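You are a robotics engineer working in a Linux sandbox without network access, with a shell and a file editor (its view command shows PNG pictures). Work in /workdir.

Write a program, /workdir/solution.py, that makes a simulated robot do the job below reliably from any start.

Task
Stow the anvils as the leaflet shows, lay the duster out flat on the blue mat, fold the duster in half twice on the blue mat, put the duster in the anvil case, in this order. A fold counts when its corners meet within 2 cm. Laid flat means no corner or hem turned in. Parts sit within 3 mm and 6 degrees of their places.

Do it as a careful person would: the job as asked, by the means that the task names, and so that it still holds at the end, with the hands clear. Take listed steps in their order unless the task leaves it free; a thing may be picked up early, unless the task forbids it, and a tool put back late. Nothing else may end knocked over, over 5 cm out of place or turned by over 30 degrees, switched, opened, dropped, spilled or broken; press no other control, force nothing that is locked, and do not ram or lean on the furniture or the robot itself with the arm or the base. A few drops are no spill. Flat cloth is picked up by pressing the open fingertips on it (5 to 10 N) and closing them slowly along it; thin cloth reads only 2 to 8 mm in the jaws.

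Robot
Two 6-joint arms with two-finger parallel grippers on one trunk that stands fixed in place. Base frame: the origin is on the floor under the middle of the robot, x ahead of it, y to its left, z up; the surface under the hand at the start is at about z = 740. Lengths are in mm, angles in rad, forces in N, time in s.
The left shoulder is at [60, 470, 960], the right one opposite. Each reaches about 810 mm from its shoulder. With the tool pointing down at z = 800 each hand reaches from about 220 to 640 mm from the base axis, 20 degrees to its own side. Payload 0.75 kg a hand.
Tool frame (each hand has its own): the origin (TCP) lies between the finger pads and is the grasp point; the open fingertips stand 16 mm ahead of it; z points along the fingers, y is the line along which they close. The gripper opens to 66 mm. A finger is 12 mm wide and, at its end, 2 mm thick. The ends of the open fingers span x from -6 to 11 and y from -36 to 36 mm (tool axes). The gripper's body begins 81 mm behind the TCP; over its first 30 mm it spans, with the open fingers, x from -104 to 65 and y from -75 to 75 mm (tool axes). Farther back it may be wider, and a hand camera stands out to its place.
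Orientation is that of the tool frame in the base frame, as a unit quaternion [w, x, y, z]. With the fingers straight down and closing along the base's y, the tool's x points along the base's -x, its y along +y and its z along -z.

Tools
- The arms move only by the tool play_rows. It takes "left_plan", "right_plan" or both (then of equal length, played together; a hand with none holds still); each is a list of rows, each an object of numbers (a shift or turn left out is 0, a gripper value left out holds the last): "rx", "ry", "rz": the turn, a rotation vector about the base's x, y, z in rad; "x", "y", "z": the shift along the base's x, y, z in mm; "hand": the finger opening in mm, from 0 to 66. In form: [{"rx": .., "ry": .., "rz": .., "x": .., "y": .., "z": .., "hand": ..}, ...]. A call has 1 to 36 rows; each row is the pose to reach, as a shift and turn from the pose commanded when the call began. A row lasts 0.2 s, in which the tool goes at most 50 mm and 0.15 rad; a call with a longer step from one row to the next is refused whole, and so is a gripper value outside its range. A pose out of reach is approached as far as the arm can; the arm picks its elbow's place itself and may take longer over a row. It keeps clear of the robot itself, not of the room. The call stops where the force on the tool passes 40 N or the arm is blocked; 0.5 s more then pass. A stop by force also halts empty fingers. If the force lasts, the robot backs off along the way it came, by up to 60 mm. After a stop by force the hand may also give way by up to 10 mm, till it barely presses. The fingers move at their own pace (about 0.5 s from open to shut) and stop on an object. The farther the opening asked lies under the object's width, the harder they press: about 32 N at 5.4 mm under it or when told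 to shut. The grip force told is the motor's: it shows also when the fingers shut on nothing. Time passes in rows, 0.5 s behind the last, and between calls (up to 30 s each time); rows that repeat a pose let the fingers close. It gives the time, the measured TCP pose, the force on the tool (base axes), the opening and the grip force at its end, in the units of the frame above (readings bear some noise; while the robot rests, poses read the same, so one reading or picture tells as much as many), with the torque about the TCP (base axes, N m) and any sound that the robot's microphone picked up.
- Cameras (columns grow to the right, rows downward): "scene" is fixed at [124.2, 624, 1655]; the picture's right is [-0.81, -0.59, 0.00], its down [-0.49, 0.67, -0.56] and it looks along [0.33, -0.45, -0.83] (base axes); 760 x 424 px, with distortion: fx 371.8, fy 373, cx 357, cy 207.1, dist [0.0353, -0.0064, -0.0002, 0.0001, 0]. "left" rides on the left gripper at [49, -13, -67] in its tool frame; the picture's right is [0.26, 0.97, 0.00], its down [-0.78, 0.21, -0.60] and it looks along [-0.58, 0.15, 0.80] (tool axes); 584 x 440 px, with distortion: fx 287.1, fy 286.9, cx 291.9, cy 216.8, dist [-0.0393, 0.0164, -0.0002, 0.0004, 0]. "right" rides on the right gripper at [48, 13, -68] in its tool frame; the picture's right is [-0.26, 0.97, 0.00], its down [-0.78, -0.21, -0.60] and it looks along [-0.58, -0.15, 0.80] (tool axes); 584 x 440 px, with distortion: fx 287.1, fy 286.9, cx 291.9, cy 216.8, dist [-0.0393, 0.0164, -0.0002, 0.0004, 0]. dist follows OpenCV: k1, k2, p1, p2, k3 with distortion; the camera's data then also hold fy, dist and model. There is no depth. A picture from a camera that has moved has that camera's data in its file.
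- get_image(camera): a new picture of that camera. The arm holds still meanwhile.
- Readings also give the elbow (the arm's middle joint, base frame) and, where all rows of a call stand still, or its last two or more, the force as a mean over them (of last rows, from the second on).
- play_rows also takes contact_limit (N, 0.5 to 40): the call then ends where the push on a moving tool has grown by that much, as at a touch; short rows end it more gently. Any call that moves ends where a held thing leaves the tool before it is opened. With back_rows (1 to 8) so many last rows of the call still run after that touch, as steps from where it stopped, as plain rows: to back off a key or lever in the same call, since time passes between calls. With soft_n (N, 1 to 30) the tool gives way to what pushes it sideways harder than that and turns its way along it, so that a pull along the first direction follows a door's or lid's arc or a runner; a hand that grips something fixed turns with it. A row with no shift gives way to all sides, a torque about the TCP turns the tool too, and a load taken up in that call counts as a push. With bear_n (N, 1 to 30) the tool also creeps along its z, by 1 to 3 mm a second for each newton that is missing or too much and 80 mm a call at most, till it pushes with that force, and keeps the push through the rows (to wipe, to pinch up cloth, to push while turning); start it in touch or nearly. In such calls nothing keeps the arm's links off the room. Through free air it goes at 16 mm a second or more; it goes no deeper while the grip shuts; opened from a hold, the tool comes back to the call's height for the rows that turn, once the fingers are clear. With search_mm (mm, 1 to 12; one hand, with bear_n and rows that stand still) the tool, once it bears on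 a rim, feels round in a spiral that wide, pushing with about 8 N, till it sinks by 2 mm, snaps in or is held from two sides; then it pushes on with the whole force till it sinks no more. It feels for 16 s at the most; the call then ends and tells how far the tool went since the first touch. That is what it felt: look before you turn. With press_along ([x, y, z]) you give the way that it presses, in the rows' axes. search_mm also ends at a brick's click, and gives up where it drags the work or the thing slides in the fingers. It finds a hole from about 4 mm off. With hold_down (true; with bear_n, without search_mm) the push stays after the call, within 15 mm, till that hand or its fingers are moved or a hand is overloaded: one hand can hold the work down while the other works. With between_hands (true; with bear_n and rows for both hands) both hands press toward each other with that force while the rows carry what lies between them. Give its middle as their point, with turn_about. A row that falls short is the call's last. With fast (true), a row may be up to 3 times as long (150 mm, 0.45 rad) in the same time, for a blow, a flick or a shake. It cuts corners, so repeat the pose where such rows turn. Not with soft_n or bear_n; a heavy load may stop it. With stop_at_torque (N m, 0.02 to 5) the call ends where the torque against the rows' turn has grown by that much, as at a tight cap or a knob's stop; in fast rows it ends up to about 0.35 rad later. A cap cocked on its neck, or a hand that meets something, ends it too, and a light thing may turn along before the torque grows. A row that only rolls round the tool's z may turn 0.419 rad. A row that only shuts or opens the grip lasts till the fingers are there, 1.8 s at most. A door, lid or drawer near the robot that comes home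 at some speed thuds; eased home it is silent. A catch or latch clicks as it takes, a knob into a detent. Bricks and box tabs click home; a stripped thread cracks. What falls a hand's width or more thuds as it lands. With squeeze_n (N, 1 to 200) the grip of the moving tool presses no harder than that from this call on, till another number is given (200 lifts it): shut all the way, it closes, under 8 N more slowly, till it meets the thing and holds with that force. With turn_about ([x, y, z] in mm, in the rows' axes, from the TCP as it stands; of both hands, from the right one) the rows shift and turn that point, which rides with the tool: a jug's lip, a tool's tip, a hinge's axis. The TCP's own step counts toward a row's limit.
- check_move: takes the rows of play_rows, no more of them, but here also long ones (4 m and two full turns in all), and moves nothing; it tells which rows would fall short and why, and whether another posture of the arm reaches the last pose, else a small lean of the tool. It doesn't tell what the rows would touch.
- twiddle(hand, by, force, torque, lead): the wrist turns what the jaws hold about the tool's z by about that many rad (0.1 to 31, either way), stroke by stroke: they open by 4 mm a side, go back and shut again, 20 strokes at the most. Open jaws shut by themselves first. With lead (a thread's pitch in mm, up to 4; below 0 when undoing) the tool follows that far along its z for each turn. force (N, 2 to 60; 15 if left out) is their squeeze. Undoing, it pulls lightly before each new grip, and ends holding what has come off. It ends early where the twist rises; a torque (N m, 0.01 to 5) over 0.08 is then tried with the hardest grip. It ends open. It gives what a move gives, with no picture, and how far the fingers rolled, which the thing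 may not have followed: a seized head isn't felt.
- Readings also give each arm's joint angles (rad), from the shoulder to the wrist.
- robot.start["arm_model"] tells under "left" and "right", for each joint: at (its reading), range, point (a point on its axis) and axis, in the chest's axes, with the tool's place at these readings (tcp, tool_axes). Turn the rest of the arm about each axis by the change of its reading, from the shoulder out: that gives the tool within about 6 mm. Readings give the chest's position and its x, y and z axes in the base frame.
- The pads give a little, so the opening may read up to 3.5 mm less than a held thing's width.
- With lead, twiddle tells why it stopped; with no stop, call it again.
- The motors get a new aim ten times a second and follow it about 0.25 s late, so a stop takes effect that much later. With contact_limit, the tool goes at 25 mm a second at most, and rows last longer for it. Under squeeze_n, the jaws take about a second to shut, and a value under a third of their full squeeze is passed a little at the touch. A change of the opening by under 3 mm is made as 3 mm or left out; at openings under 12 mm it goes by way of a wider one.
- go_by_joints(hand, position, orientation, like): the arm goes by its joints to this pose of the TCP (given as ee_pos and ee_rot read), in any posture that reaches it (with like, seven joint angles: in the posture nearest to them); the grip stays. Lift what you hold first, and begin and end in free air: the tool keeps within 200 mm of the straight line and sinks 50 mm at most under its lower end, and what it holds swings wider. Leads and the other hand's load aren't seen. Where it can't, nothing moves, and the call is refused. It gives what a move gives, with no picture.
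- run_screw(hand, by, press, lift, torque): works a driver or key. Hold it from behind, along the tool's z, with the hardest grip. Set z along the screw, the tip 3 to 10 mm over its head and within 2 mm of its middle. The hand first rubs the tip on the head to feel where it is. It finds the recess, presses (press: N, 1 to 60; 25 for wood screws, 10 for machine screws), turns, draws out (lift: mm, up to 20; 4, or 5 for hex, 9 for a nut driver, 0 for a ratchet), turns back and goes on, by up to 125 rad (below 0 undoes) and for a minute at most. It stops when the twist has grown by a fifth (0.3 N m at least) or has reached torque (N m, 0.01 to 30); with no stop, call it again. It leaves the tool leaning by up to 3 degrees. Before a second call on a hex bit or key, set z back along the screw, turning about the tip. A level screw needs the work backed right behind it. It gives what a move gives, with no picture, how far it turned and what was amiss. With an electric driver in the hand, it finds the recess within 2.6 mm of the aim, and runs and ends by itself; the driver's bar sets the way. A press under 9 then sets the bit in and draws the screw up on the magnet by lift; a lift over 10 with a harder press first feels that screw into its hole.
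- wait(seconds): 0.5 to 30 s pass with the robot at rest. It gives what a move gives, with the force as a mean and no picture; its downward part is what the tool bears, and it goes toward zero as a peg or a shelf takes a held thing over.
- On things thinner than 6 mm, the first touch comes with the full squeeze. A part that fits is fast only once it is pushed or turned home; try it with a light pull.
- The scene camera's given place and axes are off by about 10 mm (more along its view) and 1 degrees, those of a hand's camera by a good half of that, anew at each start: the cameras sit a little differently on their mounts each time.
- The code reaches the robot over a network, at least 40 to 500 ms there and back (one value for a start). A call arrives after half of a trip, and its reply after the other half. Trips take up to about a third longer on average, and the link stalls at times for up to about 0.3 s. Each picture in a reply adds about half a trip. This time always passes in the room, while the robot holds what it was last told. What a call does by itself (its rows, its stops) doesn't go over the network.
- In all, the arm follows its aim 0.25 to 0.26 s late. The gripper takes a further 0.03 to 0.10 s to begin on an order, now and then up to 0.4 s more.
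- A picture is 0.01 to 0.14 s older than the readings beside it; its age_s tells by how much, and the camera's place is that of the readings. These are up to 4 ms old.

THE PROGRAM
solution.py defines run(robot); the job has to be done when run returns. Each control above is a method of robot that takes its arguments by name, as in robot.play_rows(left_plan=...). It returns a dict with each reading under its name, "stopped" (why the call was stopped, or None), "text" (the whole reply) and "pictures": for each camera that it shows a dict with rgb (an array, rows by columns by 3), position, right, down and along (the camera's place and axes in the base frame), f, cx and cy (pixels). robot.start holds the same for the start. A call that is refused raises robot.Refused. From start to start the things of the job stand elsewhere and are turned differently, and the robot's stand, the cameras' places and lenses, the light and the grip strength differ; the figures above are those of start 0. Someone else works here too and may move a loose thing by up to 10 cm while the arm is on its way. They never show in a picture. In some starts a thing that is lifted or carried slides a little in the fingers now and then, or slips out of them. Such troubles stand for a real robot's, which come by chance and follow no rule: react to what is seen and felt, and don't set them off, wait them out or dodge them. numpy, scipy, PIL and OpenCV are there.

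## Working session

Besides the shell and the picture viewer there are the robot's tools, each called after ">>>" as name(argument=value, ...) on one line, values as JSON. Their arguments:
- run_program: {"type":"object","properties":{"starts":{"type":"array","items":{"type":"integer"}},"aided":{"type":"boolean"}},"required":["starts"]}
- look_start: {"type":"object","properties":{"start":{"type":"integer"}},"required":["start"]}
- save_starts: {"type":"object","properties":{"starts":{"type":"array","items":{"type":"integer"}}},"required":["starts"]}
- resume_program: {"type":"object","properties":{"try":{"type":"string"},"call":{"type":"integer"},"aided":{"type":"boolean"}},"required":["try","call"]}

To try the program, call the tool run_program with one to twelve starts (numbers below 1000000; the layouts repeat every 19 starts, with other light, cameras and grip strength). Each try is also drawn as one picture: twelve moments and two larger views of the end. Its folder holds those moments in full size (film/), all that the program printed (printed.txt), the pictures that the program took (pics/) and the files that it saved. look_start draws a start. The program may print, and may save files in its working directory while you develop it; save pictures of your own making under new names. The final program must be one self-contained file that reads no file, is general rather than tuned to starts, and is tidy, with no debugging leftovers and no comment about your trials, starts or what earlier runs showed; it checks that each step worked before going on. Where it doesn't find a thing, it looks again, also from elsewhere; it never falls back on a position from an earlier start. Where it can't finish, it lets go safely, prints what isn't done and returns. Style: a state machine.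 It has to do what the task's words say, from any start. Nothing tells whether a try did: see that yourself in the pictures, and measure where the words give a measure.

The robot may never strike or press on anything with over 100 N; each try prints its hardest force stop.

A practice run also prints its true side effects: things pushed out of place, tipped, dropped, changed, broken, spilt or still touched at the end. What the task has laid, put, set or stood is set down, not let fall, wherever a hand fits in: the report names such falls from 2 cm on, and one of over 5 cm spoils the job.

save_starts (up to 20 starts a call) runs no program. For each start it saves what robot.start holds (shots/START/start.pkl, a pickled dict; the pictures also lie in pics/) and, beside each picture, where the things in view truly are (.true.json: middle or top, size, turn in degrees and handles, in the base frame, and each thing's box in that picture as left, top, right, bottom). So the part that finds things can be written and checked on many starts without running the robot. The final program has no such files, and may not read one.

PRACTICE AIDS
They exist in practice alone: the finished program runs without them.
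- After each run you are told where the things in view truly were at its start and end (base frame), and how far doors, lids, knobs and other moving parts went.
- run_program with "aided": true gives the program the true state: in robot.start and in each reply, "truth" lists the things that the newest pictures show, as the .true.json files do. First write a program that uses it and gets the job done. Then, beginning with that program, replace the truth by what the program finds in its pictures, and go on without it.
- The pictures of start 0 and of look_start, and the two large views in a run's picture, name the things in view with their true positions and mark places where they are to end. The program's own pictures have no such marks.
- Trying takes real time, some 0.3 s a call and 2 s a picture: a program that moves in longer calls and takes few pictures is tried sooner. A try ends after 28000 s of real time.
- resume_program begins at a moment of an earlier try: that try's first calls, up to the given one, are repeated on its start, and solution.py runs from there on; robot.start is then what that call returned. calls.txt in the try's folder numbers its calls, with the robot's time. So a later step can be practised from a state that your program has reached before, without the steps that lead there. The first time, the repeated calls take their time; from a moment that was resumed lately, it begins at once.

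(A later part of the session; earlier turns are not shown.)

```bash
cd /workdir && wc -l src/*.py && cat src/60_duster.py
```

```text
  159 src/10_head.py
  265 src/20_view.py
   59 src/25_outline.py
  154 src/27_anvil.py
  292 src/30_arm.py
  220 src/40_rig.py
  308 src/50_anvilwork.py
  116 src/55_tow.py
  362 src/60_duster.py
   67 src/70_job.py
 2002 total
def pinch_hold(arm, point, across, facing, tilt=0.0, lean=0.0):
    """A hold that closes along across, with both tips on the cloth, tilted as far as reach needs.

    Of the two ways to turn the hand it takes the one nearer to the heading facing. With lean,
    the finger ahead along across stands higher than the other.
    """
    yaw = facing + wrap(heading(across) + np.pi / 2 - facing, np.pi)
    options = [(each, 0.0) for each in np.arange(tilt, 34 * DEG, DEG)]
    options += [(34 * DEG, share) for share in np.linspace(0, 1, 21)]
    for each, share in options:
        axes = turn(np.cross(across, UP) * lean) @ tool_axes(yaw, each)
        axes = turn(UP * share * wrap(arm.bearing(point) - yaw)) @ axes
        if arm.spare(point, axes) > 0 or tilt < 0:
            break
    return point, axes


def fold_line(firsts, seconds):
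    """A point on the line that best mirrors some corners onto others, and the way across it."""
    firsts, seconds = np.array(firsts), np.array(seconds)
    middle = (firsts + seconds).mean(axis=0) / 2

    def miss(across):
        return (length(firsts - 2 * np.outer((firsts - middle) @ across, across) - seconds) ** 2).sum()

    angles = heading((seconds - firsts).sum(axis=0)) + np.linspace(-0.1, 0.1, 81)
    return middle, min(map(toward, angles), key=miss)


class Bite:
    """A hold on an edge of several layers: one finger pins them, the other sweeps in over the mat."""

    def __init__(self, point, axes, outward, thickness):
        self.point, self.axes, self.thickness = point, axes, thickness
        self.outward = axes[:, 1] * np.sign(axes[:, 1] @ outward)

    def hold(self, gap):
        gap = max(gap, 6)
        lean = turn(np.cross(UP, self.outward) * min(self.thickness / gap, 0.3))
        return self.point + self.outward * gap - lean @ self.outward * gap / 2, lean @ self.axes


class DusterStates:
    """The states that lay out, fold and stow the duster. Each returns the next state."""

    def __init__(self, rig, then):
        self.rig, self.then = rig, then
        self.left, self.right = (rig.arms[side] for side in SIDES)
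        self.places = rig.calibration
        mat = self.places.mat
        # Off the robot's middle, where one arm can reach past the other.
        self.goal = np.array([mat[0] - 47, np.copysign(np.clip(abs(mat[1]), 70, 90), mat[1]), 0.0])
        self.towing = Towing(self.places, self.goal)
        self.middle = to_base(mat, (-20, -MAT_HALF - 60, MAT_TOP))
        self.outline = None
        self.stage = self.check_flat
        self.smoothed = []
        self.holds = {}

    # Looking.

    def survey(self, z=MAT_TOP + 1, height=313.0):
        """Look at the duster from as many places as it takes to see all of its outline."""
        arm, other = (self.left, self.right) if self.middle[1] > -30 else (self.right, self.left)
        self.rig.park(other)
        outline, targets = Outline(self.places.mat, z), [self.middle]
        elsewhere = [to_base(self.places.mat, (0, y, z)) for y in (-300, 0, 150 * arm.sign)]
        for _ in range(6):
            point = at_height(targets[-1] + (-0.39 * height, 10 * arm.sign, 0), MAT_TOP + height)
            point[:2] = np.clip(point[0], 270, 480), arm.sign * max(arm.sign * point[1], -40)
            self.rig.reach({arm: (point, tool_axes(-0.26 * arm.sign, -0.06))}, OPEN)
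            outline.add(self.rig.look(arm))
            unseen = outline.points[outline.hidden] if outline.area > 4000 else np.array(elsewhere)
            if not len(unseen):
                break
            targets.append(unseen[cdist(unseen, targets).min(axis=1).argmax()])
        if outline.area < 4000:
            raise GiveUp("the duster is nowhere to be seen")
        self.outline, self.middle = outline, outline.middle()
        return outline.corners()

    def glance(self, arm, z=MAT_TOP + 1):
        """The part of the outline that a hand sees from just above its hold."""
        outline = Outline(self.places.mat, z).add(self.rig.look(arm))
        if outline.area < 1000:
            raise Hitch("the duster is not under the hand")
        return outline

    def place(self):
        """The open duster's x, y and yaw, from its left hem."""
        far, near = self.outline.corners()[:2]
        along = level(far - near)
        return np.r_[((far + near) / 2 + np.cross(along, UP) * CLOTH / 2)[:2], heading(along)]

    # Moving.

    def stroke(self, arm, start, end, step=10.0):
        """Slide the cloth under the shut fingertips from one point to another."""
        start, end = at_height(start, MAT_TOP), at_height(end, MAT_TOP)
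        trailing = -6 * DEG if arm.distance(end) > arm.distance(start) else 6 * DEG
        holds = {arm: (start, tool_axes(arm.bearing(start) - 0.3 * arm.sign, trailing))}
        self.rig.park(self.left if arm is self.right else self.right)
        self.rig.reach(moved(holds, UP * 50), 0)
        self.rig.touch(holds, 4.5)
        self.rig.carry(holds, moved(holds, end - start + 12 * unit(end - start)), step=step)
        self.rig.rise(holds, 50)

    def pinch(self, holds, lift):
        """Press the open fingertips on the cloth, shut and lift them; harder where they get nothing."""
        rig, gap = self.rig, max(arm.gap for arm in holds)
        self.holds = empty = holds
        for force in (5.0, 7.5, 10.0):
            with suppress(Slip):
                rig.touch(empty, force)
                rig.grip(empty, [0, 0])
                if not self.empty_holds():
                    rig.lift(moved(holds, lift))
            empty = self.empty_holds()
            if not empty:
                return moved(holds, lift)
            rig.grip(empty, [gap])
        raise Hitch("the fingers get no hold on the duster")

    def gather(self, bites, force):
        """Press down on bites, by arm, and shut the fingers so that the inner ones stay put."""
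        gaps = [*np.arange(max(arm.gap for arm in bites), 6, -5), 0, 0]
        self.rig.touch({arm: bite.hold(gaps[0]) for arm, bite in bites.items()}, force)
        poses = {arm: [arm.tip_pose(*bite.hold(gap)) for gap in gaps[1:]] for arm, bite in bites.items()}
        self.rig.follow(poses, gaps[1:])
        self.take_hold({arm: bite.hold(0) for arm, bite in bites.items()})

    def empty_holds(self):
        return {arm: hold for arm, hold in self.holds.items() if arm.gap < 0.8 or arm.squeeze < 1.5}

    def take_hold(self, holds):
        self.holds = holds
        for arm in holds:
            arm.press = 0.0
        self.check_hold()

    def check_hold(self):
        if self.empty_holds():
            raise Hitch("the fingers hold no cloth")

    def release(self, gap=40.0):
        arms, self.holds = list(self.holds), {}
        self.rig.grip(arms, [gap])
        self.rig.rise(arms, 60)

    def drape(self, start, end, way, sweep):
        """Lift the held line till both halves hang, and sweep it along a way down to a point.

        Each stage of the sweep is how far back, how high and how far trailing the fingers are.
        """
        first, second = (point for point, _ in start.values())
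        swing = turn(UP * wrap(heading(way) + np.pi / 2 - heading(first - second), np.pi))

        def stage(back, height, trail):
            middle = at_height(end, MAT_TOP + height) - way * back
            lean = turn(np.cross(UP, way) * trail * DEG)
            return self.rig.apart({
                arm: (middle + swing @ (point - (first + second) / 2), lean @ swing @ axes)
                for arm, (point, axes) in start.items()
            })  # fmt: skip

        stages = [stage(*each) for each in sweep]
        self.rig.carry(start, self.rig.apart(moved(start, UP * (MAT_TOP + 140 - first[2]))), stages[0])
        self.rig.wait(1.0)
        self.check_hold()
        self.rig.carry(*stages, step=12)
        self.middle = at_height(end - way * CLOTH / 4, MAT_TOP)
        self.release()

    def let_go(self):
        """Lay back what is held after a hitch; returns the state to go on with."""
        holds, self.holds = self.holds, {}
        with suppress(Hitch):
            if any(arm.gap > 0.8 for arm in holds):
                self.rig.lift(moved(holds, UP * 8))
        for arm in sorted((self.left, self.right), key=lambda arm: -arm.tip()[0]):
            with suppress(Hitch):
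                if arm in holds:
                    self.rig.grip(holds, [40])
            if arm.tip()[2] < WALL_TOP + 20:
                self.rig.rise([arm], 60)
        return self.stage

    # Laying it flat.

    def lift_corner(self):
        """Carry the near left corner over the mat's edge, so that the hem follows at a slant."""
        arm, (far, near) = self.right, self.outline.corners()[:2]
        along = level(far - near)
        inward = unit(along + np.cross(along, UP))
        shift = (75 - to_own(self.places.mat, near)[1] - MAT_HALF) * np.array([-0.4, 1, 0])
        shift[0] = max(shift[0], -160 - to_own(self.places.mat, near)[0])

        def hold(corner):
            point = at_height(corner + 20 * inward, BENCH + 1)
            return {arm: pinch_hold(arm, point, along, arm.bearing(point))}

        self.rig.reach(moved(hold(near), UP * 60), 36)
        holds = hold(self.glance(arm).corner(-inward))
        lifted = self.pinch(holds, np.array([0, 10, 40]))
        path = 0.6 * shift + UP * 40, shift + UP * 8
        self.rig.carry(lifted, *(moved(holds, by) for by in path), step=10)
        self.release(46)
        self.middle = self.middle + shift / 2
        return self.check_flat

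    def check_flat(self):
        corners, place = self.survey(), self.place()
        off = (place[:2] - self.goal[:2]) * (1, np.sign(self.goal[1]))
        there = length(off) < 18 and off[0] - off[1] < 14 and abs(place[2]) < 4 * DEG
        there &= self.places.mat_depth(corners).min() > 0
        short = CLOTH - length(corners[:2] - corners[2:]).min() / np.sqrt(2)
        on_bench = to_own(self.places.mat, corners)[:, 1].min() > BENCH_RIGHT + 20
        if on_bench and short > (min(5.5 + len(self.smoothed) / 2, 8) if there else 9):
            if self.plan_smoothing():
                return self.smooth_duster
        return self.fold_once if there and short < 9 else self.tow_duster

    def tow_duster(self):
        place = self.place()
        stroke = self.towing.first_stroke(place, self.outline)
        if stroke is None:
            return self.lift_corner
        self.stroke(*stroke)
        self.middle = at_height(place + 0.8 * (stroke[2] - stroke[1]), MAT_TOP)
        return self.check_flat

    def plan_smoothing(self):
        """A corner by which to draw out the shorter diagonal, and the stroke; not the last one again."""
        corners, options = self.outline.corners(), []
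        shorter = length(corners[:2] - corners[2:]).argmin()
        for index, arm in product({shorter, shorter + 2} - set(self.smoothed[-1:]), self.rig.arms.values()):
            span = corners[index] - corners[index - 2]
            start = corners[index] - 26 * level(span)
            end = start + level(span) * min(1.5 * (CLOTH * np.sqrt(2) - length(span)) + 15, 90)
            inside = self.places.mat_depth(np.array([start, end])).min()
            if inside > 5 and arm.distance(end) < np.clip(arm.distance(start), 600, 700):
                options.append((inside - arm.distance(end), index, (arm, start, end)))
        return options and max(options, key=lambda option: option[0])[1:]

    def smooth_duster(self):
        corner, stroke = self.plan_smoothing()
        self.smoothed.append(corner)
        self.stroke(*stroke, step=7)
        return self.check_flat

    # Folding it.

    def fold_once(self):
        far_left, near_left, near_right, far_right = self.outline.corners()
        near, far = (self.right, self.left) if self.goal[1] > 0 else (self.left, self.right)
        middle, across = fold_line([far_right, near_right], [far_left, near_left])
        along, middle = np.cross(across, UP), at_height(middle, MAT_TOP)
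        holds = {far: pinch_hold(far, middle + 124 * along, across, 0.0)}

        def ease(hold):
            readings = self.rig.readings(holds | {near: hold})
            points, radii = near.body(readings[near], 36)
            to_platform = (box_distance(points, *PLATFORM) - radii).min()
            return min(self.rig.room(readings, 4.0, as_read=True) - 32, 1.3 * to_platform)

        tilts = np.arange(8, 33, 3) * DEG
        holds[near] = max((pinch_hold(near, middle - 122 * along, across, 0.0, tilt) for tilt in tilts), key=ease)
        self.rig.reach(moved(holds, UP * 60), 36)
        if not 8 < self.glance(far).depth(holds[far][0]) < 40:
            raise Hitch("the duster has moved")
        end = np.array([self.goal[0] + 6, 95 if self.goal[1] > 0 else 0, 0])
        sweep = (165, 146, 0), (135, 116, 0), (85, 72, 0), (35, 30, 0), (0, 9, 0)
        self.drape(self.pinch(holds, UP * 40), end, toward(np.pi / 2), sweep)
        self.stage = self.check_first_fold
        return self.stage

    def check_first_fold(self):
        self.survey(MAT_TOP + 2)
        return self.fold_twice

    def fold_twice(self):
        """Take the near end by its hem and its crease, and lay it on the far end."""
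        rig, left, right = self.rig, self.left, self.right
        far_left, near_left, near_right, _ = self.outline.corners()
        ahead = level(far_left - near_left)
        leftward, deep = np.cross(UP, ahead), V.get('bite', 26)
        spots = {left: near_left - V.get('crease', 22) * leftward, right: near_right + V.get('hem', 21) * leftward}

        def bite(arm, edge):
            point = at_height(edge + deep * ahead, MAT_TOP)
            _, axes = pinch_hold(arm, point, ahead, -np.pi / 2 * arm.sign, 33 * DEG)
            return Bite(point, axes, -ahead, V.get('thin', 2.5))

        gap = deep + 9
        rig.reach(moved({arm: bite(arm, spot).hold(gap) for arm, spot in spots.items()}, UP * 50), gap)
        edges = {arm: self.glance(arm).edge(spot, -ahead) for arm, spot in spots.items()}
        if max(length(edges[arm] - spots[arm]) for arm in spots) > 12:
            raise Hitch("the duster has moved")
        bites = {arm: bite(arm, edge) for arm, edge in edges.items()}
        self.gather(bites, V.get('force', 5.0))

        def stage(share, height):
            shift = ahead * share * (CLOTH - 2 * deep + V.get('past', 0)) + UP * height
            lean = turn(leftward * (share * V.get('turn', 0.3) - 0.3))
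            return rig.apart({arm: (each.point + shift, lean @ each.axes) for arm, each in bites.items()})

        arc = (0.1, 33), (0.28, 76), (0.52, 95), (0.74, 71), (0.92, 30), (1, V.get('land', 10))
        stages = [stage(*each) for each in arc]
        rig.carry(self.holds, stages[0], step=10)
        self.check_hold()
        rig.carry(*stages, step=13)
        self.check_hold()
        self.middle = self.middle + ahead * CLOTH / 4
        self.release(V.get('free', 40))
        self.stage = self.check_second_fold
        return self.stage

    def check_second_fold(self):
        self.middle[1] = max(self.middle[1], -25)
        self.survey(MAT_TOP + 6, 190)
        return self.stow_duster

    # Putting it away.

    def stow_duster(self):
        """Gather the closed left edge against one finger, and draw the duster over the case's wall."""
        arm, rig, case = self.left, self.rig, self.places.case
        yaw, deep, gap = self.outline.yaw(), V.get('deep', 38), V.get('wide', 50)
        outward = toward(yaw + np.pi / 2)
        edge = self.outline.edge(self.middle, outward)
        _, axes = pinch_hold(arm, edge - (deep - 10) * outward, -outward, 0.0)

        def bite(edge):
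            return Bite(at_height(edge - deep * outward, MAT_TOP + 1), axes, outward, 5.0)

        rig.park(self.right)
        rig.reach(moved({arm: bite(edge).hold(gap)}, UP * 60), gap)
        closer = self.glance(arm, MAT_TOP + 7).edge(edge, outward)
        if length(closer - edge) > 15:
            raise Hitch("the duster has moved")
        self.gather({arm: bite(closer)}, V.get('press', 5.0))

        axes = turn(UP * (case[2] - yaw)) @ axes
        start, over = to_own(case, closer)[1] - deep, WALL_TOP + 14
        path = [(start + 35, over), (-60, over), (-5, WALL_TOP), (76 - deep, FELT_TOP + 10)]
        bites = [Bite(to_base(case, (-37, y, z)), axes, outward, 5.0) for y, z in path]
        stages = [{arm: each.hold(0)} for each in bites]
        rig.carry(self.holds, moved(self.holds, UP * 20 + 6 * outward), *stages[:2], step=12)
        self.check_hold()
        rig.carry(*stages[1:], step=12)
        gaps = [14, 20, 26, 32]
        rig.follow({arm: [arm.tip_pose(*bites[-1].hold(gap)) for gap in gaps]}, gaps)
        self.holds, self.stage = {}, self.check_stowed
        rig.rise([arm], 90)
        return self.stage

    def check_stowed(self):
        self.middle = to_base(self.places.case, (-37, 0, FELT_TOP))
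        self.survey(FELT_TOP + 6, 190)
        return self.then
```

```bash
cd /workdir && cat src/10_head.py src/70_job.py && cat dev/mock.py && cat mk.sh x.sh && cat dev/full.py
```

```text
"""Stow four anvils in their case, lay the duster flat, fold it twice and put it in the case.

The job is a state machine (class Job). Under it lie:
  View         one picture of a hand camera, with its colours sorted into classes
  Outline      the duster's outline from above, pieced together from views
  Anvil        an anvil's shape at a pose, which can be fitted to the edges in a view
  Arm          kinematics of one arm, with its errors, sag and friction
  Calibration  a Kalman filter for the arms' errors and the places of mat and case
  Rig          moving and looking
Lengths are in mm, angles in rad, forces in N; places are in the base frame.
"""

from collections import Counter
from contextlib import suppress
from functools import cached_property
from itertools import product

import cv2
import numpy as np
from scipy import ndimage
from scipy.spatial.distance import cdist
from scipy.spatial.transform import Rotation

SIDES = ("left", "right")
DEG = np.pi / 180
UP = np.array([0.0, 0.0, 1.0])
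ORIGIN = (np.zeros(3), np.eye(3))

# The gripper, in its tool frame.
OPEN = 66.0
TIP = np.array([4.0, 0.0, 16.0])
GRIPPER_BOXES = (
    ((-35, -54, -135), (35, 54, -78)),
    ((-104, -22, -135), (-35, 22, -96)),
    ((33, -28, -92), (65, 28, -60)),
    ((-30, -30, -215), (30, 30, -135)),
)
PLATFORM = ((-300, -700, 0), (200, 700, 830))

# The bench and the things on it. The case's own x runs from its front wall to its holes.
BENCH = 740.0
MAT_HALF = 200.0
MAT_TOP = BENCH + 2.0
CASE_BACK, CASE_HALF = 138.0, 104.0
CASE_WALL = 8.0
BLOCK_FRONT = 58.0
BLOCK_TOP = BENCH + 40.0
WALL_TOP = BENCH + 36.0
FELT_TOP = BENCH + 8.0
HOLE_X, HOLE_RADIUS = 100.0, 9.8
HOLE_Y = {"flat": 75.0, "vee": 22.0, "ball": -28.0, "spot": -76.0}
CASE_BOXES = (
    ((-CASE_BACK, -CASE_HALF, 0), (CASE_WALL - CASE_BACK, CASE_HALF, WALL_TOP)),
    ((-CASE_BACK, -CASE_HALF, 0), (CASE_BACK, CASE_WALL - CASE_HALF, WALL_TOP)),
    ((-CASE_BACK, CASE_HALF - CASE_WALL, 0), (CASE_BACK, CASE_HALF, WALL_TOP)),
    ((BLOCK_FRONT, -CASE_HALF, 0), (CASE_BACK, CASE_HALF, BLOCK_TOP)),
)
SHANK, SHANK_RADIUS, VEE_HALF = 24.0, 9.0, 11.7
CLOTH = 283.0
# The bench's front edge and right end, from the middle of the mat.
BENCH_FRONT, BENCH_RIGHT = -230.0, -452.0

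# Colour classes of a picture, as bits.
PALE, BLUE, WOOD, FELT, YELLOW, DARK, LIT = 1, 2, 4, 8, 16, 32, 64


class GiveUp(Exception):
    """The job can't be finished."""


class Hitch(Exception):
    """A step went wrong, and can be tried again after letting go and looking."""


class Slip(Hitch):
    """A held thing has left the fingers."""


# ---------------------------------------------------------------- geometry


def turn(vector):
    """The rotation matrix of a rotation vector."""
    return cv2.Rodrigues(np.asarray(vector, float))[0]


def turn_of(matrix):
    """The rotation vector of a rotation matrix."""
    return Rotation.from_matrix(matrix).as_rotvec()


def unit(vector):
    return vector / (np.linalg.norm(vector, axis=-1, keepdims=True) + 1e-12)


def length(vector):
    return np.linalg.norm(vector, axis=-1)


def heading(vector):
    return float(np.arctan2(vector[1], vector[0]))


def toward(angle):
    return np.array([np.cos(angle), np.sin(angle), 0.0])


def wrap(angle, period=2 * np.pi):
    return (angle + period / 2) % period - period / 2


def at_height(point, z):
    return np.array([point[0], point[1], z], float)


def level(vector):
    """A vector's level direction."""
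    return unit(at_height(vector, 0))


def moved(holds, shift):
    """Poses, by arm, all shifted alike."""
    return {arm: (point + shift, axes) for arm, (point, axes) in holds.items()}


def tool_axes(yaw, tilt=0.0):
    """Fingers down, swung out by tilt toward the heading yaw, and closing across it."""
    return turn(UP * yaw) @ turn([0, -tilt, 0]) @ np.diag([-1.0, 1.0, -1.0])


def between(start, end, share):
    """The pose at a share of the way from one pose to another."""
    axes = turn(turn_of(end[1] @ start[1].T) * share) @ start[1]
    return start[0] + (end[0] - start[0]) * share, axes


def rows_between(start, end, shift, angle):
    """How many rows of at most this shift and angle lead from one pose to another."""
    return max(length(end[0] - start[0]) / shift, length(turn_of(end[1] @ start[1].T)) / angle)


def box_points(low, high, step=18.0):
    spans = [np.linspace(*ends, 2 + int((ends[1] - ends[0]) / step)) for ends in zip(low, high)]
    return np.reshape(np.meshgrid(*spans), (3, -1)).T


def box_distance(points, low, high):
    return length(points - np.clip(points, low, high))


def to_base(place, points):
    """Points of a thing's own frame in the base frame; place is its x, y and yaw."""
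    return np.asarray(points, float) @ turn(UP * place[2]).T + at_height(place, 0)


def to_own(place, points):
    return (np.asarray(points, float) - at_height(place, 0)) @ turn(UP * place[2])


# ---------------------------------------------------------------- the job


class Job:
    """The state machine. A state is a method that does one step and returns the next state."""

    MOST_VISITS, MOST_HITCHES = 24, 10

    def __init__(self, robot):
        self.robot, self.rig = robot, Rig(robot)
        self.anvils = self.duster = self.part = None

    def get_bearings(self):
        """Find the mat and the case, and learn the arms' errors by looking at them."""
        rig, places = self.rig, self.rig.calibration
        left, right = rig.arms.values()

        def overview(arm, y):
            point = np.array([330, y, 1100])
            rig.take_aim(arm, arm.solve(point, tool_axes(-0.4 * arm.sign, -0.2)))
            view = rig.picture(arm.side)
            places.fit_mount(arm.side, view)
            return view

        for side in SIDES:
            places.fit_mount(side, View(self.robot.start["pictures"][side]))
        from_right = overview(right, -240)
        for y in (220, 100, 340):
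            if places.begin(left.side, overview(left, y)):
                break
        else:
            raise GiveUp("the mat and the case are nowhere to be seen")
        places.update(right.side, from_right)
        for arm in (right, left):
            low = np.array([450, places.mat[1] * 0.3 + 120 * arm.sign, 920])
            rig.go({arm: arm.solve(low, tool_axes(-0.1 * arm.sign, 0.15))})
            rig.look(arm)
            rig.park(right)
        self.part = self.anvils = AnvilStates(rig, then=self.turn_to_duster)
        return self.anvils.find_anvil

    def turn_to_duster(self):
        self.part = self.duster = DusterStates(self.rig, then=None)
        return self.duster.check_flat

    def run(self):
        state, visits, hitches = self.get_bearings, Counter(), 0
        try:
            while state:
                visits[state] += 1
                if visits[state] > self.MOST_VISITS:
                    raise GiveUp(f"the step {state.__name__} doesn't succeed")
                try:
                    state = state()
                except (Hitch, self.robot.Refused) as hitch:
                    print(f"Hitch in {state.__name__}: {hitch}")
                    hitches += 1
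                    if hitches > self.MOST_HITCHES or not self.part:
                        raise GiveUp(hitch) from hitch
                    state = self.part.let_go
        except GiveUp as reason:
            print(f"Stopped: {reason}.")
        self.rig.park(*self.rig.arms.values())


def run(robot):
    Job(robot).run()
# kinematic dry run of the duster states with an ideal robot and a rectangular outline
import sys; sys.path.insert(0,'/workdir/dev')
from util import *
source(globals()); V={}
L=pickle.load(open('/workdir/runs/052_start10/log.pkl','rb')); X=extra('052_start10')
def make(yc,st):
    rig=Rig(type('R',(),{'start':L[0][1]})); c=rig.calibration; c.state[:]=st; c.mat[:]=(485,yc,0); c.case[:]=(525,yc+320,0); rig.worst={}
    def play(paths,gaps=None,**k):
        for i,qs in enumerate(zip(*paths.values())):
            for a,q in zip(paths,qs):
                w=rig.worst; w['jump']=min(w.get('jump',0),-abs(q-a.goal).max()*57); cmd=a.command(q); a.joints=q; a.force=np.array([0,0,20]); a.squeeze=20; a.aim_known=True
                if gaps is not None: a.gap=max(3,gaps[i] if np.ndim(gaps) else gaps)
                P,R=a.body(q,a.gap); O=to_own(c.case,P)
                for k,v in dict(plat=(box_distance(P,*PLATFORM)-R).min(),case=min((box_distance(O,*b)-R).min() for b in CASE_BOXES),elbow=q[2]*57,wrist=q[4]*57,leaf=(705+0.3*(P[:,2]-740)-P[:,0]-R).min()).items(): w[k]=min(v,w.get(k,999))
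            w['room']=min(w.get('room',999),rig.room({a:a.goal for a in rig.arms.values()},max(a.gap for a in paths),True))
    rig.play=play; rig.wait=lambda s:0
    for a in rig.arms.values(): a.goal=a.joints=rig.rest(a); a.aim_known=True
    d=DusterStates(rig,None); d.glance=lambda *a:d.outline; return rig,d
def rect(d,c,w,h):
    o=Outline(d.places.mat,743); C=np.array([[w,h,0],[-w,h,0],[-w,-h,0],[w,-h,0]])/2+[*c,743]
    o.points=np.vstack([np.linspace(C[i-1],C[i],300) for i in range(4)]); o.hidden=np.zeros(1200,bool); o.ranges=np.zeros(1200); o.area=w*h; d.outline=o; d.middle=o.middle()
if __name__=='__main__':
  for yc in(-125,-25,25,75):
    rig,d=make(yc,X[61]['state']); y=25 if yc>0 else -70
    for f,a in((d.fold_once,(d.goal[:2],282,282)),(d.fold_twice,((444,y),282,141)),(d.stow_duster,((515,y),141,141))):
        rect(d,*a); rig.park(*rig.arms.values()); rig.worst={}
        try: f()
        except Hitch as e: print('HITCH',e)
        print(yc,f.__name__,{k:round(v) for k,v in rig.worst.items()})
#!/bin/bash
cd /workdir; cat src/*.py dev/rec.py "$@" > solution.py
#!/bin/bash
# x.sh "V dict args" [STOP]
cd /workdir; echo "PROBE=1; V=dict($1); STOP='check_$2'" > tmp/p.py; ./mk.sh tmp/resume.py tmp/p.py dev/full.py
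# dev harness: logs truth around each state; never feeds it to the job
def print(*a): note('  [%d] PRINT' % REC.n(), *a)
def mine(p): return to_base(JOB.rig.calibration.mat, np.array(p, float) - [*REC.things['blue mat']['top'][:2], 0])
def tcorners(): return mine(REC.things['duster']['own_corners'])
def wrap_state(cls, name):
    f = getattr(cls, name)
    def g(self, *a, **k):
        n0 = REC.n()
        if name.startswith('check_') and cls is DusterStates:
            c = JOB.rig.calibration
            REC.extra['%s@%d' % (name, n0)] = dict(state=c.state.copy(), spread=c.spread.copy(), mounts=dict(c.mounts), holes=list(c.empty_holes), white=dict(JOB.rig.white), middle=self.middle.copy(), name=name,
                arms={s: dict(aim=x.aim, goal=x.goal.copy(), way=x.way.copy(), aim_known=x.aim_known) for s, x in c.arms.items()})
        r = f(self, *a, **k); out = []
        if name.startswith('check_') and cls is DusterStates:
            C = self.outline.corners(); out = [length(C - np.roll(C, 1, 0)).round(), length(C[:2] - C[2:]).round(), '%.1f' % (self.outline.area / 1000), self.middle[:2].round(), '%.0f' % (self.outline.yaw() / DEG)]
            if 'duster' in REC.things:
                T = tcorners(); REC.extra['truth:%s@%d' % (name, n0)] = (C, T)
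                if name == 'check_flat': out = [*out[1:], 't%.0f' % (REC.things['duster']['top_z'] - 744)]
                elif name == 'check_first_fold': out = [out[2], 'D-A', (T[0] - T[3])[:2].round(), 'C-B', (T[1] - T[2])[:2].round()]
                else: out = [*out[2:], 'DCB-A', *(T[:3] - T[3])[:, :2].round(), 't%.0f' % (REC.things['duster']['top_z'] - 744), 'MAX %.0f' % cdist(T, T).max()]
        if out or name in VERBOSE: note('%d' % n0, name.replace('check_', ''), *out, '' if out else getattr(r, '__name__', ''))
        if name == STOP and r != getattr(self, 'tow_duster', 0) and r != getattr(self, 'smooth_duster', 0): return None
        return r
    g.__name__ = name; setattr(cls, name, g)
VERBOSE = ('right_anvil', 'let_go', 'check_case', 'smooth_duster', 'lift_corner')
V = globals().get('V', {}); STOP = globals().get('STOP'); SKIP = globals().get('SKIP')
for cls in (AnvilStates, DusterStates):
    for name in list(vars(cls)):
        if name.startswith('check_') and name not in ('check_hold', 'check_seats') or name in VERBOSE: wrap_state(cls, name)
_held = AnvilStates.look_at_held
def _held2(self):
    b = self.held; _held(self); a = self.held; t = REC.things.get(a.name + ' anvil'); c = REC.things.get('anvil case')
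    if t:
        w = a.carried(ORIGIN, self.arm.pose()); p = to_base(self.places.case, to_own([*c['centre'][:2], (c['yaw'] + 90) * DEG], t['centre']))
        e = w.place + w.axes[:, 2] * (t['size'][2] / 2 - 24) - p
        if a is b or abs(e).max() > 2.5 or abs(w.lean / DEG - t['tilt']) > 2.5 or t['tilt'] > 2: note('  [%d] held' % REC.n(), a.name, 'kept' if a is b else '', 'change', a.middle - b.middle, 'err', e, 'lean %.0f' % (w.lean / DEG), t['tilt'])
AnvilStates.look_at_held = _held2
def probe(self, tag):
    if self.stage.__name__ == 'check_flat': return
    REC.get_image(camera='scene'); T = tcorners()
    if len(self.holds) < 2: REC.get_image(camera='left'); note('  ' + tag, '%.1f' % self.left.gap, 'max %.0f' % cdist(T, T).max()); return
    for a in self.holds: JOB.rig.look(a)
    R = self.right.tip()
    if R[2] > 752 or R[0] > 450: note('  flip', *['%.1f' % a.gap for a in self.holds], 'DA-R', *(T[[0, 3]] - R).round(), *(['CB-R', *(T[1:3] - R)[:, :2].round()] if R[0] > 450 else []))
```

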